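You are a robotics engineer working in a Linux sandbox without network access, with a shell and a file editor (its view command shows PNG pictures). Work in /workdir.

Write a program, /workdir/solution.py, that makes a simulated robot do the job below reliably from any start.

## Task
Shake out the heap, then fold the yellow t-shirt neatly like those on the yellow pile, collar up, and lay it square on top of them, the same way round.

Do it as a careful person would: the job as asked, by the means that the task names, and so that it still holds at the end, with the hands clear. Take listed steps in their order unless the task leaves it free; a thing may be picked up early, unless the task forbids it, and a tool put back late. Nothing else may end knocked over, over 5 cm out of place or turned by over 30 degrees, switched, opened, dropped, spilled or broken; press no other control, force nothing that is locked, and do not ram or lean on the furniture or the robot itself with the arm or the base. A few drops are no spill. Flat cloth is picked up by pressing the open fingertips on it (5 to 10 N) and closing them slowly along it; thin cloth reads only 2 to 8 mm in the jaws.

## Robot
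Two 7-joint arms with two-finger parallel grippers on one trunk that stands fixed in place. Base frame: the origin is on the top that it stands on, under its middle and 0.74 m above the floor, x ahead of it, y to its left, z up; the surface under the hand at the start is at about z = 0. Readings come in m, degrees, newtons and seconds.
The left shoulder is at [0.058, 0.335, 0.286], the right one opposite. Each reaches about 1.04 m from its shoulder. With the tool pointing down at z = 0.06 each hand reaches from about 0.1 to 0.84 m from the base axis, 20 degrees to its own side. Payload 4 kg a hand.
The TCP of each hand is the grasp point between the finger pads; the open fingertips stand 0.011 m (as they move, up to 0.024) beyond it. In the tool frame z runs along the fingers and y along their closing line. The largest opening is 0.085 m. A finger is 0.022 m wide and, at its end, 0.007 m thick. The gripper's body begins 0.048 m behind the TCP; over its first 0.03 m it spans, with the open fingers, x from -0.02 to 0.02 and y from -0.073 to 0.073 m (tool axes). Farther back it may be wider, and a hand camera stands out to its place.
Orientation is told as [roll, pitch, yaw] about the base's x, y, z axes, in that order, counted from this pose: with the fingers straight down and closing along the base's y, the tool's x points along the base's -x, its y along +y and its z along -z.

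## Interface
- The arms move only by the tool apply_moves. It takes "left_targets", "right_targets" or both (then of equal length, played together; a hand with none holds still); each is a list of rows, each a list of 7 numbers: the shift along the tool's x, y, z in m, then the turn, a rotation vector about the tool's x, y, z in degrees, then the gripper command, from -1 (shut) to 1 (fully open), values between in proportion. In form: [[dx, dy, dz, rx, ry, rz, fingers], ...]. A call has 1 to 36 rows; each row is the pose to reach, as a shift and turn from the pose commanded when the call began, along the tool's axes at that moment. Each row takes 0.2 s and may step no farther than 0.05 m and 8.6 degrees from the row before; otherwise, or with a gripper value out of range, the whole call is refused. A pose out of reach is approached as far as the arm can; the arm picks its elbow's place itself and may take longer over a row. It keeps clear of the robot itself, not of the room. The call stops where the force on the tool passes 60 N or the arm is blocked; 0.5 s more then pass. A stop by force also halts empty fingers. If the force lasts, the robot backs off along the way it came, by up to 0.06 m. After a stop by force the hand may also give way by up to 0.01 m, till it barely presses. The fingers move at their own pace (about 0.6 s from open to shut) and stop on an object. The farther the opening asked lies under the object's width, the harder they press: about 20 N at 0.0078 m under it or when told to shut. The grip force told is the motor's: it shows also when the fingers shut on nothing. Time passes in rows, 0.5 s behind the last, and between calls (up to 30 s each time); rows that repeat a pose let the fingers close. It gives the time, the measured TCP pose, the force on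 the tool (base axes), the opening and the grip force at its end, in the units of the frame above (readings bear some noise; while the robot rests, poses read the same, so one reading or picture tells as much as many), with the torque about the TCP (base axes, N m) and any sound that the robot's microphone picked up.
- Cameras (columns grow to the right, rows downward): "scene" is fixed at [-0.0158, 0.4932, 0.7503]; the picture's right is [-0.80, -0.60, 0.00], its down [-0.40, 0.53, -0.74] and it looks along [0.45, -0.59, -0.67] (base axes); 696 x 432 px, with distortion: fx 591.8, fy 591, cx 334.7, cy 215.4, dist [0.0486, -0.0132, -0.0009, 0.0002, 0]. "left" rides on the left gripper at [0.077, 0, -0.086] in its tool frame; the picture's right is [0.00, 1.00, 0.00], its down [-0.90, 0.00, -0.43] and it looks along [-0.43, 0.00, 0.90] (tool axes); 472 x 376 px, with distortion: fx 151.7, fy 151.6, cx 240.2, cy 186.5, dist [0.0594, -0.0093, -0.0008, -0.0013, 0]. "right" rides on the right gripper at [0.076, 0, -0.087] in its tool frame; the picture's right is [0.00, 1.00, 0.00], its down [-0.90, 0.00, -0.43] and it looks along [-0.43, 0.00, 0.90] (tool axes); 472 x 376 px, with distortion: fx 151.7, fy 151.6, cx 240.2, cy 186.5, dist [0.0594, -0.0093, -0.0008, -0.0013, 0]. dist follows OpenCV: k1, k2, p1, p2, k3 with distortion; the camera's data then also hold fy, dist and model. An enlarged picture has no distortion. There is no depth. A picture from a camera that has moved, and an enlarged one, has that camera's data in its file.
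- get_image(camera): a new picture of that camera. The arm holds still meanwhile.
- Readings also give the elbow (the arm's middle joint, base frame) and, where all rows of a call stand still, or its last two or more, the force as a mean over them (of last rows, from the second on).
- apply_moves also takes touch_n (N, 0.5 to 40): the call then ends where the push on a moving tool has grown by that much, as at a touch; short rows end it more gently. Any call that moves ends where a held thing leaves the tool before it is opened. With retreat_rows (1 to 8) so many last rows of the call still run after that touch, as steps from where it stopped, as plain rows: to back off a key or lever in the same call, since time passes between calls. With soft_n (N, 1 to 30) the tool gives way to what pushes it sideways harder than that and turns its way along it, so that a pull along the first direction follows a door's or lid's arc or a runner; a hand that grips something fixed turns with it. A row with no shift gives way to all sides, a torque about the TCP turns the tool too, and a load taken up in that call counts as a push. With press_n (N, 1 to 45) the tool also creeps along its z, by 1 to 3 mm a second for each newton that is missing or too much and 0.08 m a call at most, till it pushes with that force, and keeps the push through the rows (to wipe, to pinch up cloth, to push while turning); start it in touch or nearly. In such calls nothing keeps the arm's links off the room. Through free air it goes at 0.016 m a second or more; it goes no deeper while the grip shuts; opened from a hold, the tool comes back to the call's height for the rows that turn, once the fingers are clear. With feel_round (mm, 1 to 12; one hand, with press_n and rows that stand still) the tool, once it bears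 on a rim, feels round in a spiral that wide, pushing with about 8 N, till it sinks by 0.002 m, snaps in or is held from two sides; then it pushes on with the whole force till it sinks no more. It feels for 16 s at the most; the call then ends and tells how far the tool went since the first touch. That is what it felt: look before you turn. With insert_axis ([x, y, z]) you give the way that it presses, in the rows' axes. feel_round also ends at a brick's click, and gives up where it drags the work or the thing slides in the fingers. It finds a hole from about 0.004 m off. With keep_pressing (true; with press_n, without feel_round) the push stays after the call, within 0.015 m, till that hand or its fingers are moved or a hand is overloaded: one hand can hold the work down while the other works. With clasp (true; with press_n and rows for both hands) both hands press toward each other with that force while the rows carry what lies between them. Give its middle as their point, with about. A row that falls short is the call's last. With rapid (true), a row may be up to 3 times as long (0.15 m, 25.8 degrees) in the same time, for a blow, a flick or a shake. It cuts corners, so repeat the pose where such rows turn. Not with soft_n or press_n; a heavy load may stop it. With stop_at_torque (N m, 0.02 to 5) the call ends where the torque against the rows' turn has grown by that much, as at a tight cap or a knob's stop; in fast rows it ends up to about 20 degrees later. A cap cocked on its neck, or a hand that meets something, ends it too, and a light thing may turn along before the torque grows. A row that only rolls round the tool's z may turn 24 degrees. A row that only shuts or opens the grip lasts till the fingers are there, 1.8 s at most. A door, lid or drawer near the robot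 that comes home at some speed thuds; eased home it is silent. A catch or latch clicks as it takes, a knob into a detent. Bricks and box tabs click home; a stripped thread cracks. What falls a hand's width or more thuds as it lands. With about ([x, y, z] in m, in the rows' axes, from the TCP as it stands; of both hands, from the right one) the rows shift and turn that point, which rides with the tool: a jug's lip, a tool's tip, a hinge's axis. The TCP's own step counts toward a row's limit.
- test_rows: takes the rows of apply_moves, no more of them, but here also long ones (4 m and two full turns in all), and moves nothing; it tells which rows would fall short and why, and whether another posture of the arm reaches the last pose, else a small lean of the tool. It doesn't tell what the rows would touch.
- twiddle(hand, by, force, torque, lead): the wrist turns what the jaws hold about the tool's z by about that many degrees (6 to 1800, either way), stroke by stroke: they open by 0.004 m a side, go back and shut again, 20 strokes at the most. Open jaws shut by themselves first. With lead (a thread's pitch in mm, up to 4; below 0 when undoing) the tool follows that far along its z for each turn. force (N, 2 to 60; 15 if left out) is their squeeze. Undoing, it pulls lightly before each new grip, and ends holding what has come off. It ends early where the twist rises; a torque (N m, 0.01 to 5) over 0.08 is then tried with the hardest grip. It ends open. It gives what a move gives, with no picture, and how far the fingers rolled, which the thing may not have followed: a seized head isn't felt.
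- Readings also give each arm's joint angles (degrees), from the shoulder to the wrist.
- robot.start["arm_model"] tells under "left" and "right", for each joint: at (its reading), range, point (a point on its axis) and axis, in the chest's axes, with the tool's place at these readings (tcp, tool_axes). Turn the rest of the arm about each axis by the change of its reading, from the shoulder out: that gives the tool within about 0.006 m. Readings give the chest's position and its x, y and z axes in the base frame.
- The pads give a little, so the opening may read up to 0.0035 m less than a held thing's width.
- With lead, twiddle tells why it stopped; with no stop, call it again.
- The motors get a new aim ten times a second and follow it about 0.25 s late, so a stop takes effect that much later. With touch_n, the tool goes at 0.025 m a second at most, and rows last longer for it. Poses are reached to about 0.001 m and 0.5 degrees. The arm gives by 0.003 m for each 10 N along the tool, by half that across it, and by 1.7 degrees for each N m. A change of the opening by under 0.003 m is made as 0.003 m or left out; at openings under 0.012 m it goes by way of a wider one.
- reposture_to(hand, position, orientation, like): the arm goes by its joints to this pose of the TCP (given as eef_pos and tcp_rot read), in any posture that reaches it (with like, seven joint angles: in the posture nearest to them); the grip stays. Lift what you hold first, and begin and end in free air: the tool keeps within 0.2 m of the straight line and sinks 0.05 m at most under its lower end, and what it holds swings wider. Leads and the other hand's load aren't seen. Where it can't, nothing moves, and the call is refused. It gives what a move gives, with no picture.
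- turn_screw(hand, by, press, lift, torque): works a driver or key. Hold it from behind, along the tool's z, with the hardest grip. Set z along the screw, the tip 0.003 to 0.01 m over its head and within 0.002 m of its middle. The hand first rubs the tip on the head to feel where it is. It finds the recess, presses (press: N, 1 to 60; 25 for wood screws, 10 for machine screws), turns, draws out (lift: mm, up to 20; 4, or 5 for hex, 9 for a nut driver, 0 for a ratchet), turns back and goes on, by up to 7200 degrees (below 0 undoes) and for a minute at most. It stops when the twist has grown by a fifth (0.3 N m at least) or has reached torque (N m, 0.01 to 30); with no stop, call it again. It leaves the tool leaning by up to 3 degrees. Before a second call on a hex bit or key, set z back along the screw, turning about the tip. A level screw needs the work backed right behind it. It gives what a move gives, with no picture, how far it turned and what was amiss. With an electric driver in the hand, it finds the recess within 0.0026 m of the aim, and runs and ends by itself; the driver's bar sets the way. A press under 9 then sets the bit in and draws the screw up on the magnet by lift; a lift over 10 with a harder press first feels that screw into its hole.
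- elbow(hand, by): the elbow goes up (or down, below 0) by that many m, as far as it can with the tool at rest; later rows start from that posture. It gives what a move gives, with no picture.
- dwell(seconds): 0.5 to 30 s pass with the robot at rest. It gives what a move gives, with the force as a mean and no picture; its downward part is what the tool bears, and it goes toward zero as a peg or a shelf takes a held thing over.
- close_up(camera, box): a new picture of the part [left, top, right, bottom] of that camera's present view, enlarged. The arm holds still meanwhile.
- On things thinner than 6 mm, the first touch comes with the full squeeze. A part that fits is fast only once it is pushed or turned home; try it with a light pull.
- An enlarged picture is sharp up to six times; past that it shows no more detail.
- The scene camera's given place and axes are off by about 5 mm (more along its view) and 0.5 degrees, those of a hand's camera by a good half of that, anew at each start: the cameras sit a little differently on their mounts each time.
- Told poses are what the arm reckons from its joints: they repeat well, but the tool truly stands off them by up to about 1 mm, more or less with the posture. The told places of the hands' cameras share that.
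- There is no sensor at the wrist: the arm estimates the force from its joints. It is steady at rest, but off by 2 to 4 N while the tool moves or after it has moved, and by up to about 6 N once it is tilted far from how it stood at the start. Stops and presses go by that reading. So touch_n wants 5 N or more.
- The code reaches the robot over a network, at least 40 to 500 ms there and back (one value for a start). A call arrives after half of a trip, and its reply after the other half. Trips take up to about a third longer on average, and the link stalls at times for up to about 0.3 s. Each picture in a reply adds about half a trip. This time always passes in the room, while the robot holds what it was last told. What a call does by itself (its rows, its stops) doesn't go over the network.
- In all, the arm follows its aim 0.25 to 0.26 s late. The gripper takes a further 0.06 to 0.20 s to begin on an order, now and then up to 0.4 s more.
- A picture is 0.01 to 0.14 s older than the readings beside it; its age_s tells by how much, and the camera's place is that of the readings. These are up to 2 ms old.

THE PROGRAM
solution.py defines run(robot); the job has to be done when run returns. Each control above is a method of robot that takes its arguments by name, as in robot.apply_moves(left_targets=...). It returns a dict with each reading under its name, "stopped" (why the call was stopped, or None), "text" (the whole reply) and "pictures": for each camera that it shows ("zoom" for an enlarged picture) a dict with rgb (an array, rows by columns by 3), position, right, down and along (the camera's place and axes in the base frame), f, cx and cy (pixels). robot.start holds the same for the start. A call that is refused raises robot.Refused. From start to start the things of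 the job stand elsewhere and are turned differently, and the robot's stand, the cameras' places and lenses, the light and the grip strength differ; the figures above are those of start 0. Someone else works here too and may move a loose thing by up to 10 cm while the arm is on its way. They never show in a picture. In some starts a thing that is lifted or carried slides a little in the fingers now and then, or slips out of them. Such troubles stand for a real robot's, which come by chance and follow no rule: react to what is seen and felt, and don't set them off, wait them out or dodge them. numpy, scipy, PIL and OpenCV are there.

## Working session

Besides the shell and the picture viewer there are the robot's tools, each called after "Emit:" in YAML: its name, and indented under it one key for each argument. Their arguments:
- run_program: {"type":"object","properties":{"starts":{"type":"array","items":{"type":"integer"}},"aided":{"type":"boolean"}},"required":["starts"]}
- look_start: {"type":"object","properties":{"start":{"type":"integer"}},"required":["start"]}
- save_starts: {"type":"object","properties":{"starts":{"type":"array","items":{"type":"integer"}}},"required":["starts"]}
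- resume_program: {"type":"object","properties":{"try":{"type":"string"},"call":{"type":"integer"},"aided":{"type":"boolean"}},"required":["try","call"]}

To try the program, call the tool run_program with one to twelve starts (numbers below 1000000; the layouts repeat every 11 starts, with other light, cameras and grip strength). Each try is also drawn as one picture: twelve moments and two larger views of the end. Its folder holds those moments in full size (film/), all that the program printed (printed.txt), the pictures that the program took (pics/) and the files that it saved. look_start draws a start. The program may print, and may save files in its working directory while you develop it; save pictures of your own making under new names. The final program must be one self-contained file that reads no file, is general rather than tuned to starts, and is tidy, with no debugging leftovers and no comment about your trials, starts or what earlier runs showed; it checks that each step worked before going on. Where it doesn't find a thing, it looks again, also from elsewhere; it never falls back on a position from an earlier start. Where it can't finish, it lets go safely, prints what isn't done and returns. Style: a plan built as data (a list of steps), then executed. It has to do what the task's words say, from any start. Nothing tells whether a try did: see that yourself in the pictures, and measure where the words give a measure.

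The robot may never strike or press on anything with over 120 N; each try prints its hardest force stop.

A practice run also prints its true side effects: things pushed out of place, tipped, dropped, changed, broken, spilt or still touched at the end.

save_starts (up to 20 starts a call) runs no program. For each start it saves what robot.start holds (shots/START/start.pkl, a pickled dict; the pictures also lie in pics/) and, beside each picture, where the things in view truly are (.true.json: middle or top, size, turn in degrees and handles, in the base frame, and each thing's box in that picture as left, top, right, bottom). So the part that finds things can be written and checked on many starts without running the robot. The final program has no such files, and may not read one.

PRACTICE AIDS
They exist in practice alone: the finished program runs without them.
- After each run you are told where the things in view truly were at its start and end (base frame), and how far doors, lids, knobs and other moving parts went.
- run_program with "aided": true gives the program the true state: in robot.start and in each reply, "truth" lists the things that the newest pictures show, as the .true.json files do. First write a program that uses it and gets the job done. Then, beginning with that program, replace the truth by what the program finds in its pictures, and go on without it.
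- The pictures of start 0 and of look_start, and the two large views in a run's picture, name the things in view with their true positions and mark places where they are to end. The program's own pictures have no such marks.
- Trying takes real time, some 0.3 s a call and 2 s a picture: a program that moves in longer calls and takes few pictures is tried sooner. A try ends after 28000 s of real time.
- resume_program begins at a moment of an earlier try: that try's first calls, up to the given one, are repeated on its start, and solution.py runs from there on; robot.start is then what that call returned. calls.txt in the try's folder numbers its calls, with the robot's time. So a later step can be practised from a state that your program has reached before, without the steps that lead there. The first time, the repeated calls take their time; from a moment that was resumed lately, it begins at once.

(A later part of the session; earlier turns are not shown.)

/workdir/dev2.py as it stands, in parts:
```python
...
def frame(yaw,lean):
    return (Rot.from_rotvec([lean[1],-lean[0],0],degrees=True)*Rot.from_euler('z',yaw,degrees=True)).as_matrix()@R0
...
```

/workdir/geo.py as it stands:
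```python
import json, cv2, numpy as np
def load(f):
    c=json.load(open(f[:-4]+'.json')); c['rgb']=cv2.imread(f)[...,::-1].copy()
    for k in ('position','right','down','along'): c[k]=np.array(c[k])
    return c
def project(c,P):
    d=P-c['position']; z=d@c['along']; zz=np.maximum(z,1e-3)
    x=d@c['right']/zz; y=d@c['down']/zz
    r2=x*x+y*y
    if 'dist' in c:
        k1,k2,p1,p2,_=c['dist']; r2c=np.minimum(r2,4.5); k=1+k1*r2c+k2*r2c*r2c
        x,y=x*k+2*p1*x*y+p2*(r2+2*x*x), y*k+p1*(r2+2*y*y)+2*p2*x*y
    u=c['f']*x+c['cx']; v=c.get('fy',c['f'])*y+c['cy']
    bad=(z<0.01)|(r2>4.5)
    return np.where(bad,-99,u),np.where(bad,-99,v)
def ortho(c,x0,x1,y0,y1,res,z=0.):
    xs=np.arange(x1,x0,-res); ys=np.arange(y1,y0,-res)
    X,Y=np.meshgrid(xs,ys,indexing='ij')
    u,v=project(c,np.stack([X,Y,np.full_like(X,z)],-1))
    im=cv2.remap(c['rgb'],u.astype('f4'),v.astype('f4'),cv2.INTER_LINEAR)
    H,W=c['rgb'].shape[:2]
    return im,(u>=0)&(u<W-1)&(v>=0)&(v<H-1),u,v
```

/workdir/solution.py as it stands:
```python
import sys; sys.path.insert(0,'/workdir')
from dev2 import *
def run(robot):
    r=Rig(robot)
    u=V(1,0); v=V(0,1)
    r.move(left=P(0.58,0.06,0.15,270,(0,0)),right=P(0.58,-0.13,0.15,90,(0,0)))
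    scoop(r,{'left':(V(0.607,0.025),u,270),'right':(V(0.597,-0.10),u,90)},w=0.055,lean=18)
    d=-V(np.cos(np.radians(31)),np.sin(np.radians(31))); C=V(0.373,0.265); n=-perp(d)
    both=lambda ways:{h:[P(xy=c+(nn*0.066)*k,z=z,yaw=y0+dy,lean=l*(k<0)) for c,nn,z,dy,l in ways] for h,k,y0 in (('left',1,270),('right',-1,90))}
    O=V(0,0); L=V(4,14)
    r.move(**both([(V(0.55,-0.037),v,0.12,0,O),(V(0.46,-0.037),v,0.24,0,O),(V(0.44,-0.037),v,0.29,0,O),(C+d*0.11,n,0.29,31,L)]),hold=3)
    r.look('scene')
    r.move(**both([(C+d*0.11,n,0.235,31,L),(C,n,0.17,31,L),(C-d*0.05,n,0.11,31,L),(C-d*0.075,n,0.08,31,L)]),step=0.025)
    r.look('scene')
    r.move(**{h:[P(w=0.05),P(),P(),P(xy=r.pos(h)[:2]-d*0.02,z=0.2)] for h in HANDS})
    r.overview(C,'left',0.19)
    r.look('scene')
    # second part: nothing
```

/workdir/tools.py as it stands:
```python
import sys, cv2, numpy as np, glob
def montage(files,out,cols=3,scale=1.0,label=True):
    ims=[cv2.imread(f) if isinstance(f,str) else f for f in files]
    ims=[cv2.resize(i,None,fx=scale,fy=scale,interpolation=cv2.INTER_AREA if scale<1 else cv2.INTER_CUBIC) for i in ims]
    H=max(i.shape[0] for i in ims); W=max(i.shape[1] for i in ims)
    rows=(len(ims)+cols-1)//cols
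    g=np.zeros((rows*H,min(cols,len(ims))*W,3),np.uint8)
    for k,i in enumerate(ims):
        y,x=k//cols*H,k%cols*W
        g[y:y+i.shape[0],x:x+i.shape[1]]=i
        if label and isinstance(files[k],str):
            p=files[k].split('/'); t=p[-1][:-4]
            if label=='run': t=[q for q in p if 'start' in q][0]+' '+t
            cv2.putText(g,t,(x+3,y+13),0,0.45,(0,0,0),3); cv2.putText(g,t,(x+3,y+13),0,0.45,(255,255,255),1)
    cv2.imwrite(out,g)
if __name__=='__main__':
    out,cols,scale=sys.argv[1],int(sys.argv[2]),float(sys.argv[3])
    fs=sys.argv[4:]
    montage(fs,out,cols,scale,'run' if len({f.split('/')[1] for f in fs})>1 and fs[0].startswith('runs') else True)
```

```bash
cd /workdir && mkdir -p src && cat > src/a_base.py <<'E'
"""Shake out a heaped t-shirt, fold it and lay it on the pile, collar up.

Lengths are in metres and angles in degrees, in the base frame. A hand's pose is
(x, y, z, yaw, lean x, lean y): where its closed fingertips are, how it is turned about the
vertical, and how far its fingers point away from straight down, toward x and y.
"""
import itertools
from collections import namedtuple

import cv2
import numpy as np
from scipy import ndimage
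from scipy.spatial.transform import Rotation

HANDS = ("left", "right")


class Trouble(Exception):
    """A step did not work."""


# ---------------------------------------------------------------- plane geometry

def vec(*values):
    return np.array(values, float)


def length(v):
    return np.linalg.norm(v, axis=-1)


def unit(v):
    return v / np.maximum(length(v), 1e-9)[..., None]


def dot(a, b):
    return (a * b).sum(-1)


def across(v):
    """The vector turned a quarter turn to the left."""
    return np.stack([-v[..., 1], v[..., 0]], -1)


def bearing(v):
    return np.degrees(np.arctan2(v[..., 1], v[..., 0]))


def toward(angle):
    return np.stack([np.cos(np.radians(angle)), np.sin(np.radians(angle))], -1)


def wrapped(angle, about=0.0):
    return about + (angle - about + 180) % 360 - 180


def raised(xy, z):
    return np.concatenate([xy, np.broadcast_to(z, xy.shape[:-1])[..., None]], -1)


def excess(value):
    return np.maximum(value, 0.0)

E
cat > src/b_arms.py <<'E'

# ---------------------------------------------------------------- the arms

SHOULDERS = vec((0.058, 0.335, 0.286), (0.058, -0.335, 0.286))
UPPER_ARM, FOREARM = 0.421, 0.314
FINGERTIP = 0.024                    # closed fingertips beyond the TCP
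WRIST = 0.31 + FINGERTIP             # wrist centre behind the fingertips
WIDE_OPEN = 0.085
# Balls that enclose a hand: x, y, z in tool axes from the fingertips, and radius.
HAND_BALLS = vec((0, 0.022, -0.014, 0.013), (0, -0.022, -0.014, 0.013),
                 (0, 0.034, -0.05, 0.018), (0, -0.034, -0.05, 0.018),
                 (0, 0.044, -0.09, 0.024), (0, -0.044, -0.09, 0.024),
                 (0.072, 0, -0.125, 0.03), (0.055, 0, -0.21, 0.04), (0, 0, -0.135, 0.044),
                 (0, 0, -0.195, 0.047), (0, 0, -0.265, 0.047), (0, 0, -WRIST, 0.052))
RADII = np.r_[HAND_BALLS[:, 3], 0.045, 0.045, 0.055, 0.05, 0.05]
HAND, LOWER_ARM = slice(0, 12), slice(0, 15)
# The robot's fixed parts as capsules (end, end, radius): two columns and the post.
TRUNK = [(vec(0.06, 0.33, 0), vec(0.06, 0.33, 0.29), 0.052),
         (vec(0.06, -0.33, 0), vec(0.06, -0.33, 0.29), 0.052),
         (vec(0, 0, 0), vec(0, 0, 0.03), 0.052),
         (vec(0.02, 0, 0.06), vec(-0.1, 0, 0.06), 0.04),
         (vec(0.01, 0, 0.07), vec(-0.19, 0, 0.92), 0.028)]
PARKED = vec((0.3, 0.24, 0.41), (0.3, -0.24, 0.41))

# How far a pose may stray from its aim at unit cost: place, yaw, lean across the closing
# line and lean along it.
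LOOSE = (0.15, 120, 40, 40)
VIEWING = (0.03, 120, 8, 8)
CARRYING = (0.001, 30, 30, 30)
LAYING = (0.001, 15, 15, 15)
PINCHING = (0.001, 8, 14, 1.5)
PLUCKING = (0.001, 70, 20, 1.5)
FIXED = (1e-4, 0.05, 0.05, 0.05)

Aim = namedtuple("Aim", "pose slack")


def aim(xy, z, yaw, slack, lean=(0, 0)):
    return Aim(vec(*xy, z, yaw, *lean), slack)


def tool_axes(pose):
    """The tool's x, y and z axes as the rows of a matrix."""
    lean = np.radians(pose[..., 4:6])
    tilt = length(lean)[..., None]
    sine, versine = np.sinc(tilt / np.pi), np.sinc(tilt / (2 * np.pi)) ** 2 / 2
    level = toward(pose[..., 3])
    axes = []
    for axis in (-level, across(level)):
        share = dot(lean, axis)[..., None]
        axes.append(np.concatenate([axis - versine * share * lean, sine * share], -1))
    return np.stack(axes + [np.concatenate([lean * sine, -np.cos(tilt)], -1)], -2)


def natural_yaw(hand, xy):
    """The yaw at which the last joint is in the middle of its range."""
    return bearing(xy - SHOULDERS[hand, :2]) + 180


def posture(poses):
    """Both arms with the elbows up: enclosing balls, reach, wrist bend and wrist twist."""
    axes = tool_axes(poses)
    hand = poses[..., None, :3] + HAND_BALLS[:, :3] @ axes
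    wrist = hand[..., -1, :]
    reach, out = length(wrist - SHOULDERS), unit(wrist - SHOULDERS)
    span = np.clip(reach, 0.15, UPPER_ARM + FOREARM - 0.005)[..., None]
    along = (span ** 2 + UPPER_ARM ** 2 - FOREARM ** 2) / (2 * span)
    up = unit(vec(0, 0, 1) - out * out[..., 2:])
    elbow = SHOULDERS + out * along + up * np.sqrt(excess(UPPER_ARM ** 2 - along ** 2))
    links = [wrist + (elbow - wrist) * part for part in (0.33, 0.67, 1)]
    links += [elbow + (SHOULDERS - elbow) * part for part in (0.3, 0.6)]
    forearm = unit(wrist - elbow)
    bend = np.degrees(np.arccos(np.clip(dot(forearm, axes[..., 2, :]), -1, 1)))
    hinge = np.cross(forearm, axes[..., 2, :])
    twist = np.degrees(np.arctan2(dot(hinge, axes[..., 0, :]), -dot(hinge, axes[..., 1, :])))
    twist = wrapped(twist, poses[..., 3] - bearing(out) - 180)
    return np.concatenate([hand, np.stack(links, -2)], -2), reach, bend, twist


def trunk_distance(points):
    gaps = []
    for start, end, radius in TRUNK:
        part = np.clip(dot(points - start, end - start) / dot(end - start, end - start), 0, 1)
        gaps.append(length(points - start - part[..., None] * (end - start)) - radius)
    return np.min(gaps, 0)


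def strain(poses, room):
    """How far pairs of poses go beyond the arms' limits and clearances; about 1 is harmless."""
    balls, reach, bend, twist = posture(poses)
    apart = length(balls[..., 0, :, None, :] - balls[..., 1, None, :, :]) - RADII[:, None] - RADII
    lower = balls[..., LOWER_ARM, :]
    terms = [excess(reach - 0.70) / 0.006, excess(0.29 - reach) / 0.006,
             excess(bend - 106) / 3, excess(24 - bend) / 5,
             excess(abs(twist) - 135) / 8, twist / 250,
             excess(0.016 - apart.min(-1)) / 0.005, excess(0.016 - apart.min(-2)) / 0.005,
             excess(0.022 - trunk_distance(lower) + RADII[LOWER_ARM]) / 0.006,
             excess(0.008 - lower[..., 2:, 2] + RADII[LOWER_ARM][2:]) / 0.004]
    if room:
        terms.append(room.crowding(lower, RADII[LOWER_ARM]))
    return np.concatenate([term.reshape(poses.shape[:-2] + (-1,)) for term in terms], -1)


def fit_path(aims, room, stiffness=1.0):
    """Poses as near to the aims (a list of pairs) as the arms allow, and what they cost."""
    wanted = np.array([[one.pose for one in pair] for pair in aims])
    slack = np.array([[one.slack for one in pair] for pair in aims], float)
    scale = np.tile(vec(0.04, 0.04, 0.04, 18, 14, 14), 2)
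    count = len(aims)

    def misfit(shift):
        poses = wanted + (shift * scale).reshape(shift.shape[:-1] + (2, 6))
        level, level_aim = toward(poses[..., 3]), toward(wanted[..., 3])
        off = [(poses[..., k] - wanted[..., k]) / slack[..., k // 3] for k in range(4)]
        off.append((dot(poses[..., 4:], level) - dot(wanted[..., 4:], level_aim)) / slack[..., 2])
        off.append((dot(poses[..., 4:], across(level)) - dot(wanted[..., 4:], across(level_aim)))
                   / slack[..., 3])
        return np.concatenate(off + [strain(poses, room)], -1)

    steps = np.kron(np.diff(np.eye(count), axis=0), np.eye(12)) * stiffness
    smooth = steps.T @ steps

    def cost(shift):
        return (misfit(shift) ** 2).sum() + shift.ravel() @ smooth @ shift.ravel()

    shift = np.zeros((count, 12))
    best, damping = cost(shift), 0.3
    for _ in range(40):
        now = misfit(shift)
        slope = (misfit(shift + 1e-3 * np.eye(12)[:, None]) - now).transpose(1, 0, 2) / 1e-3
        matrix = smooth + block_diag(*(slope @ slope.transpose(0, 2, 1)))
        gradient = (slope @ now[..., None]).ravel() + smooth @ shift.ravel()
        while damping < 1e4:
            change = np.linalg.solve(matrix + damping * np.eye(len(matrix)), -gradient)
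            trial = shift + change.reshape(count, 12)
            gain = best - cost(trial)
            if gain > 0:
                shift, best, damping = trial, best - gain, damping / 3
                break
            damping = damping * 5 + 0.05
        if gain < 0.001 * best:
            break
    return wanted + (shift * scale).reshape(count, 2, 6), best


class Arms:
    """Moves the two hands along paths that keep clear of the robot and the room."""

    def __init__(self, robot):
        self.robot = robot
        self.reading = robot.start
        self.room = None
        self.opening = vec(*(self.width(hand) for hand in (0, 1)))

    def width(self, hand):
        return self.reading[HANDS[hand] + "_gripper_width"]

    def force(self, hand):
        return vec(*self.reading[HANDS[hand] + "_wrist_force"])

    def poses(self):
        poses = np.zeros((2, 6))
        for hand, name in enumerate(HANDS):
            turn = Rotation.from_euler("xyz", self.reading[name + "_tcp_rot"], degrees=True)
            axes = (turn.as_matrix() * vec(-1, 1, -1)).T
            pose = poses[hand]
            pose[:3] = vec(*self.reading[name + "_eef_pos"]) + FINGERTIP * axes[2]
            pose[4:] = unit(axes[2, :2]) * np.degrees(np.arccos(np.clip(-axes[2, 2], -1, 1)))
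            yaw = bearing(tool_axes(pose)[:2] @ axes[0] * vec(1, -1))
            twist = self.reading[name + "_joint angles"][6] * (2 * hand - 1)
            pose[3] = wrapped(yaw, natural_yaw(hand, (pose[:3] - WRIST * axes[2])[:2]) + twist)
        return poses

    def play(self, poses, openings=None, hands=(0, 1), **options):
        """Runs through pairs of poses, one row each."""
        poses = np.array(poses)
        openings = np.broadcast_to(self.opening if openings is None else openings, (len(poses), 2))
        while len(poses):
            now = self.poses()
            turned = abs(poses[:, :, 3:] - now[:, 3:]).sum(-1).max(-1)
            count = max(1, min(36, np.argmax(np.append(turned, 999) > 150)))
            rows = {}
            for hand in hands:
                start, axes = tool_axes(now[hand]), tool_axes(poses[:count, hand])
                shift = poses[:count, hand, :3] - now[hand, :3] - FINGERTIP * (axes[:, 2] - start[2])
                turn = Rotation.from_matrix(start @ axes.transpose(0, 2, 1)).as_rotvec(degrees=True)
                fingers = np.clip(2 * openings[:count, hand] / WIDE_OPEN - 1, -1, 1)
                rows[HANDS[hand] + "_targets"] = np.c_[shift @ start.T, turn, fingers].tolist()
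            self.reading = self.robot.apply_moves(**rows, **options)
            self.opening = openings[count - 1].copy()
            if self.reading["stopped"]:
                raise Trouble("a move was stopped: " + str(self.reading["stopped"]))
            poses, openings = poses[count:], openings[count:]

    def follow(self, path, speed=1.0, opening=None, rest=0):
        """Goes through the poses of a path in even rows and checks that the hands arrive."""
        path = np.concatenate([self.poses()[None], path])
        steps = np.diff(path, axis=0)
        rows = np.maximum(length(steps[..., :3]) / (0.044 * speed), length(steps[..., 3:]) / 7.2)
        clock = np.r_[0, np.cumsum(rows.max(-1) + 1e-6)]
        ticks = np.linspace(0, clock[-1], int(np.ceil(clock[-1])) + 1)[1:]
        poses = interp1d(clock, path, axis=0)(np.r_[ticks, [clock[-1]] * rest])
        self.play(poses, opening)
        if length(self.poses()[:, :3] - path[-1, :, :3]).max() > 0.012:
            raise Trouble("a hand fell short")

    def plan(self, route):
        """A path along a route: a list of {hand: aim}. A hand without an aim keeps out of the way."""
        last = [Aim(pose, LOOSE) for pose in self.poses()]
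        aims = [[Aim(one.pose, FIXED) for one in last]]
        for stage in route:
            goal = [stage.get(hand, Aim(last[hand].pose, LOOSE)) for hand in (0, 1)]
            steps = np.array([b.pose - a.pose for a, b in zip(last, goal)])
            count = int(max(length(steps[:, :3]).max() / 0.07, length(steps[:, 3:]).max() / 25)) + 1
            for k in range(1, count):
                aims.append([Aim(a.pose + step * k / count, np.maximum(a.slack, b.slack))
                             for a, b, step in zip(last, goal, steps)])
            aims.append(goal)
            last = goal
        path, _ = fit_path(aims, self.room)
        return path[1:]

    def go(self, route, **options):
        self.follow(self.plan(route), **options)

    def picture(self, hand):
        return self.robot.get_image(camera=HANDS[hand])["pictures"][HANDS[hand]]

E
sed -i 's/^from scipy import ndimage$/from scipy import ndimage\nfrom scipy.interpolate import interp1d\nfrom scipy.linalg import block_diag/' src/a_base.py
cat > build.sh <<'E'
#!/bin/bash
cd /workdir && cat src/[a-z]_*.py > core.py
E
chmod +x build.sh; ./build.sh
cat > t_arm.py <<'E'
import core, pickle, numpy as np, time, re
from core import *
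import dev2
class Fake:
    def __init__(s,k): s.start=pickle.load(open(f'shots/{k}/start.pkl','rb'))
for k in (0,1,2,9):
    a=Arms(Fake(k)); p=a.poses(); b,r,bend,tw=posture(p)
    print(np.round(p,3).tolist(),np.round(bend),np.round(tw),[a.reading[h+'_joint angles'][5:] for h in HANDS])
q=vec(0.3,0.1,0.2,130,20,-35); print(abs(tool_axes(q).T-dev2.frame(q[3],q[4:6])).max())
from scipy.spatial.transform import Rotation as Rot
a=Arms(Fake(0)); R=dev2.frame(q[3],q[4:6])@np.diag([-1,1,-1.]); a.reading['left_tcp_rot']=Rot.from_matrix(R).as_euler('xyz',degrees=True); print(a.poses()[0])
# model against logged joints
for pose,J in (((0.245,0.266,0.265,301,0,0),(83,-93)),((0.373,0.264,0.31,180,20,0),(65,-48))):
    P=np.array([pose,(0.471,0.247,0.056,121,4,14)],float); b,r,bend,tw=posture(P); print(r,bend,tw,J,'right 54,-98',b[:,14])
a=Arms(Fake(2)); t=time.time()
path=a.plan([{h:aim(PARKED[h,:2],0.42,a.poses()[h,3],VIEWING) for h in (0,1)},{h:aim(PARKED[h,:2],0.42,180,VIEWING,(25,0)) for h in (0,1)}])
print(time.time()-t); print(np.round(path.reshape(-1,12),2))
E
python3 t_arm.py; cat runs/011_start7/solution.py | sed -n 1,60p | grep -n -i "shake\|move"
```

```text
[[0.49, 0.233, 0.295, -0.1, -0.0, 0.0], [0.435, -0.15, 0.241, 359.9, -0.0, 0.0]] [80. 69.] [-167.  154.] [[87.0, 139.6], [70.2, 141.4]]
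[[0.359, 0.468, 0.332, 359.9, -0.0, 0.0], [0.375, 0.03, 0.324, 360.0, -0.0, -0.0]] [83. 88.] [156. 131.] [[82.6, -154.1], [87.1, 132.3]]
[[0.457, -0.06, 0.342, -0.1, 0.2, -0.1], [0.27, -0.373, 0.249, 0.2, 0.101, -0.2]] [99. 68.] [-135. -170.] [[98.5, 134.9], [70.8, -144.5]]
[[0.409, 0.607, 0.269, 360.0, -0.0, -0.0], [0.376, 0.002, 0.279, 360.1, -0.0, -0.0]] [75. 78.] [142. 133.] [[75.3, -139.0], [77.9, 132.6]]
2.220446049250313e-16
[  0.49800333   0.21931917   0.30069902 130.          20.
 -35.        ]
[0.37107816 0.64188229] [72.18971415 50.80886637] [ 141.25325179 -107.3505328 ] (83, -93) right 54,-98 [[-0.03546773  0.36948809  0.695042  ]
 [ 0.27443127 -0.05677446  0.51619351]]
[0.39936859 0.64188229] [57.88007488 50.80886637] [  22.51486648 -107.3505328 ] (65, -48) right 54,-98 [[-0.02918841  0.36583391  0.696717  ]
 [ 0.27443127 -0.05677446  0.51619351]]
0.05162215232849121
[[ 4.2000e-01 -0.0000e+00  3.6000e-01  5.0000e+00  5.0000e-01  4.0000e-01
   2.7000e-01 -3.6000e-01  2.8000e-01  2.0220e+01  2.9900e+00  8.6500e+00]
 [ 3.9000e-01  6.0000e-02  3.7000e-01  9.5300e+00  6.7000e-01  7.9000e-01
   2.8000e-01 -3.3000e-01  3.2000e-01  3.0900e+01  2.1500e+00  8.4100e+00]
 [ 3.6000e-01  1.2000e-01  3.9000e-01  1.3600e+01  7.1000e-01  1.0700e+00
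   2.9000e-01 -3.1000e-01  3.5000e-01  4.0640e+01  1.1500e+00  7.5900e+00]
 [ 3.3000e-01  1.8000e-01  4.0000e-01  1.7300e+01  6.3000e-01  1.2100e+00
   2.9000e-01 -2.8000e-01  3.8000e-01  4.9860e+01  1.6000e-01  6.3600e+00]
 [ 3.0000e-01  2.4000e-01  4.2000e-01  2.0720e+01  4.0000e-01  1.1600e+00
   3.0000e-01 -2.5000e-01  4.2000e-01  5.7660e+01 -6.9000e-01  3.8200e+00]
 [ 3.0000e-01  2.4000e-01  4.2000e-01  4.1760e+01  3.0900e+00  1.3200e+00
   3.0000e-01 -2.4000e-01  4.2000e-01  7.4930e+01  1.8300e+00  3.2900e+00]
 [ 3.0000e-01  2.4000e-01  4.2000e-01  6.2590e+01  6.0400e+00  1.9900e+00
   3.0000e-01 -2.4000e-01  4.2000e-01  9.2590e+01  4.2500e+00  4.8000e+00]
 [ 3.0000e-01  2.4000e-01  4.2000e-01  8.3320e+01  9.0800e+00  2.6000e+00
   3.0000e-01 -2.4000e-01  4.2000e-01  1.1072e+02  6.8800e+00  6.4700e+00]
 [ 3.0000e-01  2.4000e-01  4.2000e-01  1.0404e+02  1.2170e+01  3.0500e+00
   3.0000e-01 -2.4000e-01  4.2000e-01  1.2935e+02  9.7000e+00  7.9500e+00]
 [ 3.0000e-01  2.4000e-01  4.2000e-01  1.2487e+02  1.5280e+01  3.3400e+00
   3.0000e-01 -2.4000e-01  4.2000e-01  1.4852e+02  1.2660e+01  9.2000e+00]
 [ 3.0000e-01  2.4000e-01  4.2000e-01  1.4590e+02  1.8400e+01  3.5300e+00
   3.0000e-01 -2.4000e-01  4.2000e-01  1.6824e+02  1.5690e+01  1.0280e+01]
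 [ 3.0000e-01  2.4000e-01  4.2000e-01  1.6724e+02  2.1510e+01  3.6600e+00
   3.0000e-01 -2.4000e-01  4.2000e-01  1.8855e+02  1.8740e+01  1.1250e+01]
 [ 3.0000e-01  2.4000e-01  4.2000e-01  1.8902e+02  2.4610e+01  3.8000e+00
   3.0000e-01 -2.4000e-01  4.2000e-01  2.0961e+02  2.1790e+01  1.2050e+01]]
8:    r.move(left=P(*a,0.3,135,(0,0)),right=P(0.35,-0.2,0.3,270,(0,0)),rapid=True)
10:    r.move(left=[P(z=0.1),P(0.33,Y+0.19,0.42,135,(20,0))],right=[P(0.38,-0.25,0.1),P(0.33,Y-0.19,0.42,225,(20,0))])
12:    r.shake(HANDS,V(0.08,0,-0.03),2)
15:    r.move(left=way(Y+w),right=way(Y-w)); r.release(HANDS)
18:    r.move(left=P(xy=a,z=0.2,yaw=90),right=P(xy=b,z=0.2,yaw=270))
21:    r.move(left=[P(z=0.1),P(0.5,Y+w,0.43,lean=(30,0))],right=[P(z=0.1),P(0.5,Y-w,0.43,lean=(30,0))])
23:    r.shake(HANDS,V(0.06,0,-0.03),2)
26:    r.move(left=way(Y+w),right=way(Y-w)); r.release(HANDS)
```

```bash
cd /workdir && cat > hooks.py <<'E'
"""development logging around core"""
import os,re,time,numpy as np,cv2,pickle
import core
START=int((re.findall(r'start(\d+)',os.getcwd()) or [0])[0])
def log(*a):
    with open('log.txt','a') as f: print(*a,file=f)
def R(v,n=3): return np.round(np.asarray(v,float),n).tolist()
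class Spy:
    def __init__(s,robot): s.r=robot; s.start=robot.start; s.Refused=robot.Refused; s.n=0; s.truth=None
    def __getattr__(s,name):
        def call(**kw):
            t=time.time(); a=getattr(s.r,name)(**kw); s.n+=1
            if 'left_eef_pos' in a:
                extra=[l for l in a['text'].split('\n') if not re.match(r'(time_s|left|right|chest)',l)]
                rows=len(kw.get('left_targets') or kw.get('right_targets') or [])
                log(f'  #{s.n}',name[:5],rows,{k:v for k,v in kw.items() if 'targets' not in k} or '',f"t{a['time_s']} ({time.time()-t:.0f}s)",extra or '',*[f"{h[0]} {R(a[h+'_eef_pos'])} F{[round(v) for v in a[h+'_wrist_force']]} w{a[h+'_gripper_width']} J{[round(v) for v in a[h+'_joint angles']]} e{a[h+'_elbow'][2]:.2f} |".replace(', ',',') for h in core.HANDS])
            for t in a.get('truth',[]):
                if t['name']=='yellow t-shirt' and name=='close_up': s.truth=t; log(f'  #{s.n} truth',t['own_corners'],t['neck'],t['lies_open'],t['top_z'])
            return a
        return call
E
cat > solution.py <<'E'
import sys; sys.path.insert(0,'/workdir')
from core import *
from hooks import *
def run(robot):
    a=Arms(Spy(robot))
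    now=a.poses(); side=np.sign(now[:,3]-180)
    a.go([{h:aim(now[h,:2],max(now[h,2],0.34),now[h,3],CARRYING) for h in (0,1)},{h:aim(PARKED[h,:2],0.42,180+side[h]*120,VIEWING) for h in (0,1)}])
    for h in (0,1): a.picture(h)
    for yaw,lean in ((60,0),(0,0),(0,22)):
        a.go([{h:aim(PARKED[h,:2],0.42,180+side[h]*yaw,(0.03,10,8,8),(lean,0)) for h in (0,1)}])
        for h in (0,1): a.picture(h)
E
```

```text
(no output)
```

Emit:
run_program:
  starts: [11,12,13,14,15,17,20,24,10]

```text
start 11: the program ran to its end; ended at 13 s after 12 calls; force stops 0; side effects: none; picture: runs/015_start11/film.png
truly, at the start (base frame, m): yellow t-shirt middle [0.273, -0.249, 0.03], its own corners (two of the hem, then the upper outer ends) [[0.254, -0.194, 0.002], [0.32, -0.184, 0.002], [0.353, -0.245, 0.002], [0.246, -0.274, 0.001]], the middle of its top edge [0.325, -0.247, 0.038], 21% lying open; folded yellow t-shirt middle [0.256, 0.16, 0.03], turned -82.0 degrees; folded yellow t-shirt middle [0.249, 0.167, 0.01], turned -85.0 degrees; steel collar middle [0.348, -0.42, 0.006], turned -94.0 degrees
truly, at the end (base frame, m): yellow t-shirt middle [0.273, -0.249, 0.03], its own corners (two of the hem, then the upper outer ends) [[0.254, -0.194, 0.002], [0.32, -0.184, 0.002], [0.353, -0.245, 0.002], [0.246, -0.274, 0.001]], the middle of its top edge [0.325, -0.247, 0.038], 21% lying open; folded yellow t-shirt middle [0.256, 0.16, 0.03], turned -82.0 degrees; folded yellow t-shirt middle [0.249, 0.167, 0.01], turned -85.0 degrees

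start 12: the program ran to its end; ended at 16 s after 12 calls; force stops 0; side effects: none; picture: runs/015_start12/film.png
truly, at the start (base frame, m): yellow t-shirt middle [0.273, 0.051, 0.03], its own corners (two of the hem, then the upper outer ends) [[0.254, 0.106, 0.002], [0.32, 0.116, 0.002], [0.353, 0.055, 0.002], [0.246, 0.026, 0.001]], the middle of its top edge [0.325, 0.053, 0.038], 21% lying open; folded yellow t-shirt middle [0.244, 0.489, 0.03], turned -119.0 degrees; folded yellow t-shirt middle [0.236, 0.497, 0.01], turned -122.0 degrees; steel collar middle [0.348, -0.12, 0.006], turned -94.0 degrees; moistener foot middle [0.238, -0.12, 0.008], turned -90.0 degrees; moistener leaflet middle [0.572, -0.245, 0.133], turned -90.0 degrees; white roller middle [0.306, -0.25, 0.022], turned 1.0 degrees; felt wick middle [0.383, -0.25, 0.009], turned -90.0 degrees
truly, at the end (base frame, m): yellow t-shirt middle [0.273, 0.051, 0.03], its own corners (two of the hem, then the upper outer ends) [[0.254, 0.106, 0.002], [0.32, 0.116, 0.002], [0.353, 0.055, 0.002], [0.246, 0.026, 0.001]], the middle of its top edge [0.325, 0.053, 0.038], 21% lying open; white roller middle [0.306, -0.25, 0.022], turned 1.0 degrees; blue well middle [0.223, -0.25, 0.026], turned -87.0 degrees; roller chock middle [0.308, -0.25, 0.006], turned -90.0 degrees; felt wick middle [0.383, -0.25, 0.009], turned -90.0 degrees; blue cloth middle [0.309, -0.412, 0.027], its own corners [[0.264, -0.399, 0.005], [0.306, -0.516, 0.006], [0.268, -0.431, 0.049], [0.284, -0.315, 0.014]], 22% lying open

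start 13: the program ran to its end; ended at 11 s after 12 calls; force stops 0; side effects: none; picture: runs/015_start13/film.png
truly, at the start (base frame, m): yellow t-shirt middle [-0.108, -0.232, 0.035], its own corners (two of the hem, then the upper outer ends) [[-0.156, -0.31, 0.015], [-0.088, -0.26, 0.002], [-0.008, -0.234, 0.001], [-0.2, -0.197, 0.004]], the middle of its top edge [-0.077, -0.143, 0.004], 22% lying open
truly, at the end (base frame, m): yellow t-shirt middle [-0.108, -0.232, 0.035], its own corners (two of the hem, then the upper outer ends) [[-0.156, -0.31, 0.015], [-0.088, -0.26, 0.002], [-0.008, -0.234, 0.001], [-0.2, -0.197, 0.004]], the middle of its top edge [-0.077, -0.143, 0.004], 22% lying open

start 14: the program ran to its end; ended at 17 s after 12 calls; force stops 0; side effects: none; picture: runs/015_start14/film.png
truly, at the start (base frame, m): yellow t-shirt middle [-0.097, -0.229, 0.03], its own corners (two of the hem, then the upper outer ends) [[-0.124, -0.281, 0.002], [-0.177, -0.242, 0.002], [-0.156, -0.176, 0.002], [-0.061, -0.231, 0.001]], the middle of its top edge [-0.135, -0.194, 0.038], 20% lying open
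truly, at the end (base frame, m): yellow t-shirt middle [-0.097, -0.229, 0.03], its own corners (two of the hem, then the upper outer ends) [[-0.124, -0.281, 0.002], [-0.177, -0.242, 0.002], [-0.156, -0.176, 0.002], [-0.061, -0.231, 0.001]], the middle of its top edge [-0.135, -0.194, 0.038], 20% lying open; folded yellow t-shirt middle [0.159, 0.14, 0.03], turned -129.0 degrees

start 15: the program ran to its end; ended at 12 s after 12 calls; force stops 0; side effects: none; picture: runs/015_start15/film.png
truly, at the start (base frame, m): yellow t-shirt middle [0.287, -0.241, 0.035], its own corners (two of the hem, then the upper outer ends) [[0.309, -0.33, 0.015], [0.322, -0.246, 0.002], [0.359, -0.171, 0.001], [0.198, -0.28, 0.004]], the middle of its top edge [0.247, -0.155, 0.004], 22% lying open; steel collar middle [0.348, -0.42, 0.006], turned -94.0 degrees; moistener leaflet middle [0.571, -0.545, 0.133], turned -90.0 degrees; folded yellow t-shirt middle [0.172, 0.154, 0.03], turned -87.0 degrees; moistener foot middle [0.238, -0.42, 0.008], turned -90.0 degrees; folded yellow t-shirt middle [0.166, 0.158, 0.01], turned -89.0 degrees
truly, at the end (base frame, m): yellow t-shirt middle [0.287, -0.241, 0.035], its own corners (two of the hem, then the upper outer ends) [[0.309, -0.33, 0.015], [0.322, -0.246, 0.002], [0.359, -0.171, 0.001], [0.198, -0.28, 0.004]], the middle of its top edge [0.247, -0.155, 0.004], 22% lying open; folded yellow t-shirt middle [0.172, 0.154, 0.03], turned -87.0 degrees

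start 17: the program ran to its end; ended at 12 s after 12 calls; force stops 0; side effects: none; picture: runs/015_start17/film.png
truly, at the start (base frame, m): yellow t-shirt middle [0.243, -0.181, 0.03], its own corners (two of the hem, then the upper outer ends) [[0.262, -0.237, 0.002], [0.196, -0.246, 0.002], [0.163, -0.185, 0.002], [0.27, -0.156, 0.001]], the middle of its top edge [0.191, -0.183, 0.038], 20% lying open; folded yellow t-shirt middle [0.312, 0.201, 0.03], turned -78.0 degrees; folded yellow t-shirt middle [0.305, 0.208, 0.01], turned -81.0 degrees; steel collar middle [0.298, -0.37, 0.006], turned -94.0 degrees
truly, at the end (base frame, m): yellow t-shirt middle [0.243, -0.181, 0.03], its own corners (two of the hem, then the upper outer ends) [[0.262, -0.237, 0.002], [0.196, -0.246, 0.002], [0.163, -0.185, 0.002], [0.27, -0.156, 0.001]], the middle of its top edge [0.191, -0.183, 0.038], 20% lying open; folded yellow t-shirt middle [0.312, 0.201, 0.03], turned -78.0 degrees; folded yellow t-shirt middle [0.305, 0.208, 0.01], turned -81.0 degrees

start 20: the program ran to its end; ended at 12 s after 12 calls; force stops 0; side effects: none; picture: runs/015_start20/film.png
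truly, at the start (base frame, m): yellow t-shirt middle [0.288, 0.059, 0.035], its own corners (two of the hem, then the upper outer ends) [[0.309, -0.03, 0.015], [0.322, 0.054, 0.002], [0.36, 0.129, 0.001], [0.198, 0.02, 0.004]], the middle of its top edge [0.247, 0.145, 0.004], 22% lying open; steel collar middle [0.348, -0.12, 0.006], turned -94.0 degrees; moistener foot middle [0.238, -0.12, 0.008], turned -90.0 degrees; folded yellow t-shirt middle [0.176, 0.514, 0.03], turned -96.0 degrees; white roller middle [0.306, -0.25, 0.022], turned 1.0 degrees; moistener leaflet middle [0.572, -0.245, 0.133], turned -90.0 degrees; felt wick middle [0.383, -0.25, 0.009], turned -90.0 degrees; folded yellow t-shirt middle [0.17, 0.519, 0.01], turned -99.0 degrees; roller chock middle [0.308, -0.25, 0.006], turned -90.0 degrees; blue well middle [0.223, -0.25, 0.026], turned -87.0 degrees
truly, at the end (base frame, m): yellow t-shirt middle [0.288, 0.059, 0.035], its own corners (two of the hem, then the upper outer ends) [[0.309, -0.03, 0.015], [0.322, 0.054, 0.002], [0.36, 0.129, 0.001], [0.198, 0.02, 0.004]], the middle of its top edge [0.247, 0.145, 0.004], 22% lying open; white roller middle [0.306, -0.25, 0.022], turned 1.0 degrees; blue well middle [0.223, -0.25, 0.026], turned -87.0 degrees; roller chock middle [0.308, -0.25, 0.006], turned -90.0 degrees; felt wick middle [0.383, -0.25, 0.009], turned -90.0 degrees; blue cloth middle [0.303, -0.414, 0.029], its own corners [[0.263, -0.399, 0.005], [0.306, -0.514, 0.007], [0.25, -0.428, 0.044], [0.272, -0.324, 0.016]], 20% lying open

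start 24: the program ran to its end; ended at 16 s after 12 calls; force stops 0; side effects: none; picture: runs/015_start24/film.png
truly, at the start (base frame, m): yellow t-shirt middle [-0.108, -0.232, 0.035], its own corners (two of the hem, then the upper outer ends) [[-0.156, -0.31, 0.015], [-0.088, -0.26, 0.002], [-0.008, -0.234, 0.001], [-0.2, -0.197, 0.004]], the middle of its top edge [-0.077, -0.143, 0.004], 22% lying open
truly, at the end (base frame, m): yellow t-shirt middle [-0.108, -0.232, 0.035], its own corners (two of the hem, then the upper outer ends) [[-0.156, -0.31, 0.015], [-0.088, -0.26, 0.002], [-0.008, -0.234, 0.001], [-0.2, -0.197, 0.004]], the middle of its top edge [-0.077, -0.143, 0.004], 22% lying open

start 10: the program ran to its end; ended at 11 s after 12 calls; force stops 0; side effects: none; picture: runs/015_start10/film.png
truly, at the start (base frame, m): yellow t-shirt middle [0.228, -0.189, 0.035], its own corners (two of the hem, then the upper outer ends) [[0.207, -0.1, 0.015], [0.194, -0.184, 0.002], [0.156, -0.259, 0.001], [0.318, -0.15, 0.004]], the middle of its top edge [0.269, -0.275, 0.004], 22% lying open; folded yellow t-shirt middle [0.361, 0.22, 0.03], turned -83.0 degrees; folded yellow t-shirt middle [0.355, 0.227, 0.01], turned -85.0 degrees; moistener leaflet middle [0.521, -0.495, 0.133], turned -90.0 degrees
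truly, at the end (base frame, m): yellow t-shirt middle [0.228, -0.189, 0.035], its own corners (two of the hem, then the upper outer ends) [[0.207, -0.1, 0.015], [0.194, -0.184, 0.002], [0.156, -0.259, 0.001], [0.318, -0.15, 0.004]], the middle of its top edge [0.269, -0.275, 0.004], 22% lying open; folded yellow t-shirt middle [0.361, 0.22, 0.03], turned -83.0 degrees; folded yellow t-shirt middle [0.355, 0.227, 0.01], turned -85.0 degrees
```

```bash
cd /workdir && python3 tools.py tmp/m.png 4 0.85 $(for k in 12 13; do ls runs/015_start$k/pics/*.png | grep -v "/000"; done); cut -c1-260 runs/015_start13/log.txt
```

```text
  #1 apply 11  t3.5 (2s)  l [0.301,0.239,0.444] F[0,1,-1] w0.0853 J[32,-8,10,88,2,99,90] e0.70 | r [0.3,-0.24,0.444] F[-1,0,-1] w0.0853 J[55,-9,27,89,5,100,79] e0.70 |
  #4 apply 8  t6.7 (1s)  l [0.299,0.24,0.444] F[0,2,-2] w0.0853 J[26,-8,5,88,1,99,39] e0.70 | r [0.299,-0.24,0.444] F[0,-1,-1] w0.0853 J[47,-9,21,89,3,100,34] e0.70 |
  #7 apply 9  t9.4 (1s)  l [0.3,0.24,0.444] F[1,2,1] w0.0853 J[19,-7,-1,88,0,99,-20] e0.70 | r [0.3,-0.24,0.444] F[0,0,0] w0.0853 J[42,-8,17,89,2,99,-24] e0.70 |
  #10 apply 4  t10.9 (1s)  l [0.291,0.24,0.443] F[0,0,1] w0.0853 J[23,-23,-7,102,8,82,-30] e0.67 | r [0.292,-0.24,0.442] F[0,1,-1] w0.0853 J[42,-23,2,103,15,83,-39] e0.67 |
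```

View /workdir/tmp/m.png

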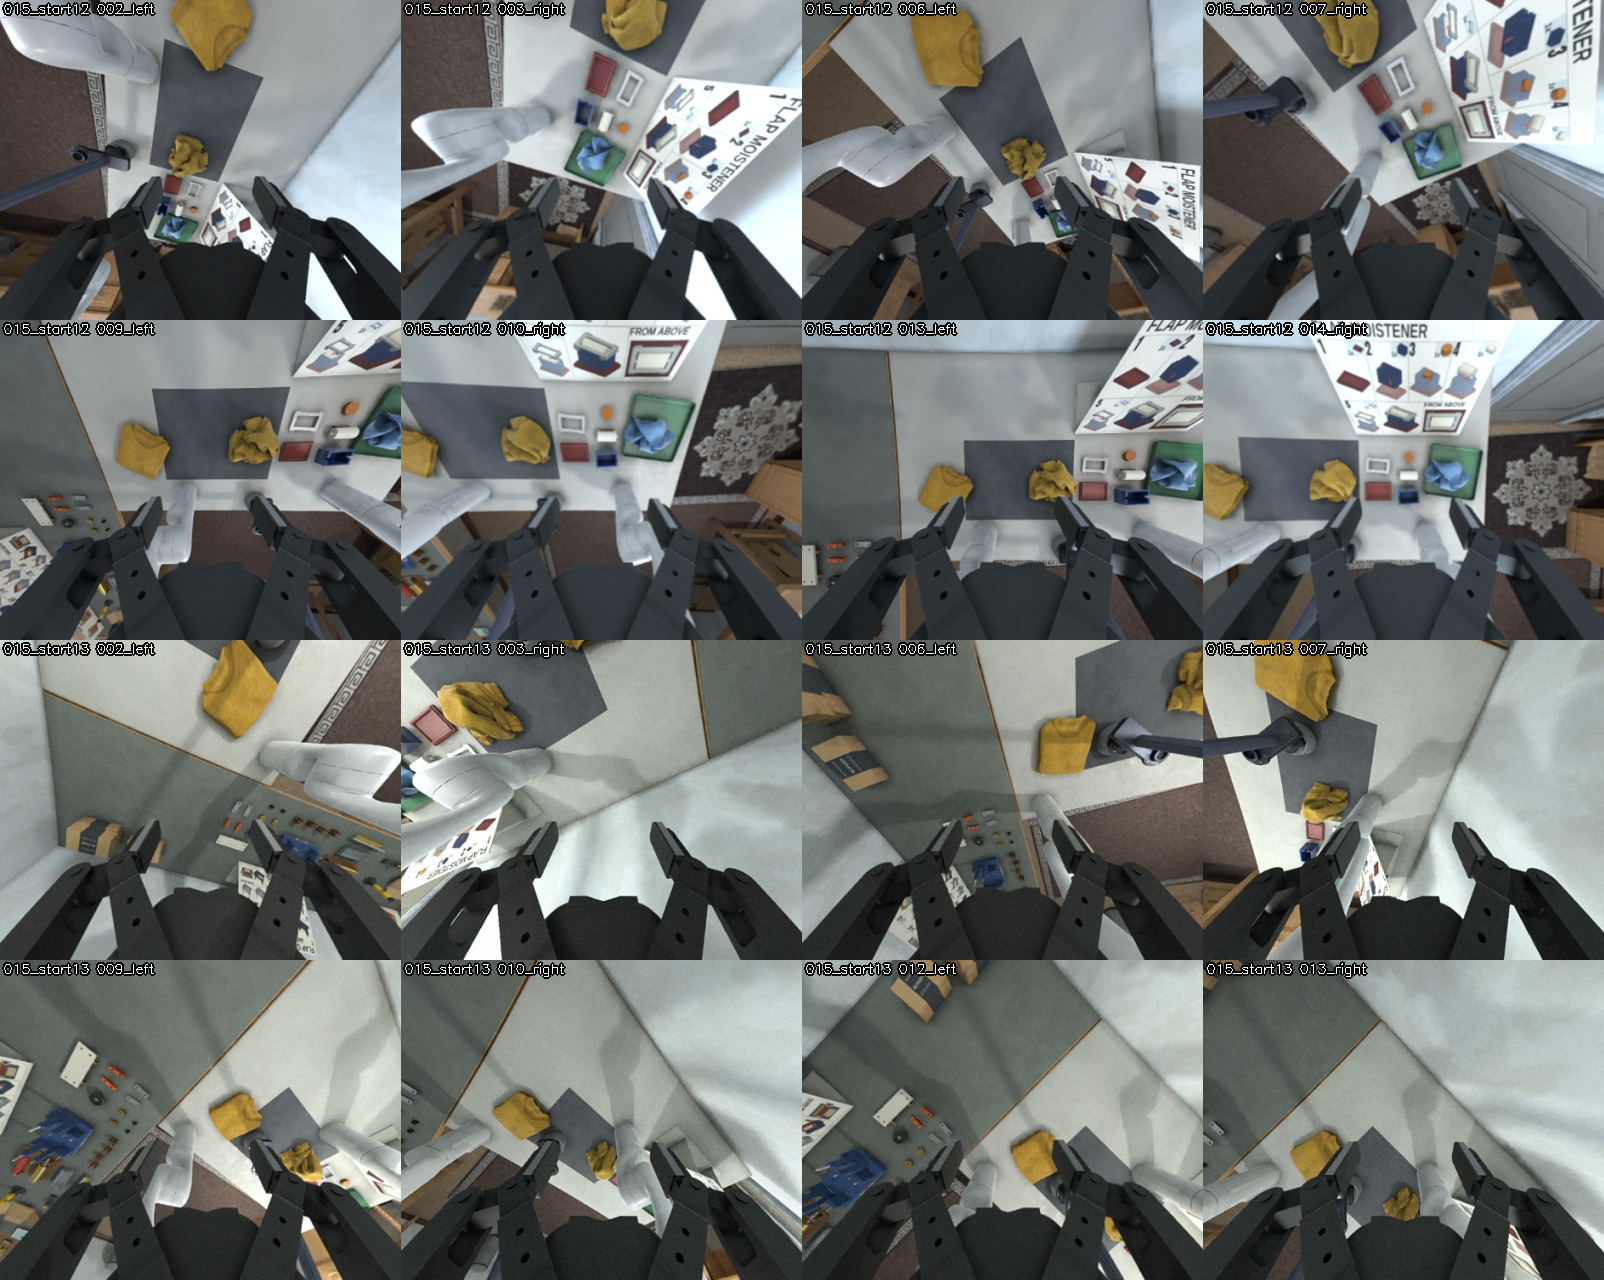

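```bash
cd /workdir && cat > src/c_see.py <<'E'

# ---------------------------------------------------------------- pictures

def disc(radius):
    return cv2.getStructuringElement(cv2.MORPH_ELLIPSE, (2 * radius + 1,) * 2)


def morph(mask, operation, radius):
    return cv2.morphologyEx(mask.astype(np.uint8), operation, disc(radius)).astype(bool)


def blur(image, sigma):
    return cv2.GaussianBlur(image.astype(np.float32), (0, 0), sigma)


def pieces(mask, least):
    """The connected parts of a mask that have so many cells, the largest first."""
    labels, _ = ndimage.label(mask)
    sizes = np.bincount(labels.ravel())[1:]
    return [labels == k + 1 for k in np.argsort(-sizes) if sizes[k] >= least]


def project(picture, points):
    """Columns and rows of points in a hand's picture, and which of them it shows."""
    offset = points - picture["position"]
    depth = offset @ picture["along"]
    x, y = (np.clip(offset @ picture[axis] / np.maximum(depth, 1e-3), -2, 2)
            for axis in ("right", "down"))
    shown = depth > 0.01
    if "dist" in picture:
        shown &= (y < 0.12) | (abs(x) > 0.42 + 1.6 * y) | (abs(x) < 0.3) & (y < 0.55)  # fingers
        k1, k2, p1, p2, _ = picture["dist"]
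        r2 = np.minimum(x * x + y * y, 4.5)
        gain = 1 + k1 * r2 + k2 * r2 * r2
        x, y = (x * gain + 2 * p1 * x * y + p2 * (r2 + 2 * x * x),
                y * gain + 2 * p2 * x * y + p1 * (r2 + 2 * y * y))
    column = picture["f"] * x + picture["cx"]
    row = picture.get("fy", picture["f"]) * y + picture["cy"]
    height, width = picture["rgb"].shape[:2]
    shown &= (column > 1) & (column < width - 2) & (row > 1) & (row < height - 2)
    return column.astype(np.float32), row.astype(np.float32), shown


def is_yellow(rgb):
    hue, saturation, value = cv2.split(cv2.cvtColor(rgb, cv2.COLOR_RGB2HSV))
    return (hue >= 15) & (hue <= 32) & (saturation > 120) & (value > 35)


class Place(namedtuple("Place", "centre angle")):
    """A frame on the table. For a shirt, its first axis points from the hem to the collar."""

    def at(self, ahead, left=0.0):
        axis = toward(self.angle)
        return (self.centre + axis * np.asarray(ahead)[..., None]
                + across(axis) * np.asarray(left)[..., None])

    def local(self, xy):
        axis = toward(self.angle)
        return np.stack([dot(xy - self.centre, axis), dot(xy - self.centre, across(axis))], -1)


class Grid:
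    """Square cells on the table, about the centre of a place."""

    def __init__(self, place, half, cell):
        self.place, self.half, self.cell = place, half, cell
        self.ticks = np.arange(-half, half + cell / 2, cell)
        self.xy = place.at(*np.meshgrid(self.ticks, self.ticks, indexing="ij"))

    def sample(self, field, xy):
        index = (self.place.local(xy) + self.half) / self.cell
        return ndimage.map_coordinates(field, np.moveaxis(index, -1, 0), order=1, mode="nearest")

    def view(self, picture, z=0.0, image=None):
        """A picture as it falls on the cells at a height, and which cells it shows."""
        column, row, shown = project(picture, raised(self.xy, z))
        image = picture["rgb"] if image is None else image
        return cv2.remap(image, column, row, cv2.INTER_LINEAR), shown

    def clearance(self, mask):
        """The distance of each cell from the mask, below zero inside it."""
        return self.cell * (ndimage.distance_transform_edt(~mask)
                            - ndimage.distance_transform_edt(mask))

E
./build.sh; cat > t_map.py <<'E'
import sys,glob,cv2,numpy as np
from core import *
from geo import load
from tools import montage
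g=Grid(Place(vec(0.2,0),0.),0.8,0.005)
def show(a): return np.ascontiguousarray(a[::-1,::-1])
outs=[]
for k in map(int,sys.argv[1:]):
    cs=[load(f) for f in sorted(glob.glob(f'runs/015_start{k}/pics/*.png')) if '/000' not in f][4:]
    for c in cs:
        L=blur(np.log(c['rgb']+25.),1.1)
        gr=np.sqrt((cv2.Sobel(L,-1,1,0)**2+cv2.Sobel(L,-1,0,1)**2).mean(-1))/8
        print(np.round(np.percentile(gr[:200],[25,50]),4),end=' ')
        im,ok=g.view(c,0,gr)
        outs.append(show(cv2.applyColorMap(np.clip(im*ok/0.02*255,0,255).astype('u1'),cv2.COLORMAP_JET)))
montage(outs,'tmp/m.png',4,1.2)
E
python3 t_map.py 12 13 14
```

```text
[0.0029 0.006 ] [0.0052 0.0154] [0.0032 0.0064] [0.0037 0.0115] [0.0038 0.0065] [0.0038 0.006 ] [0.0043 0.0072] [0.0037 0.0057] [0.0031 0.0053] [0.0035 0.0054] [0.0032 0.0054] [0.0033 0.005 ] 
```

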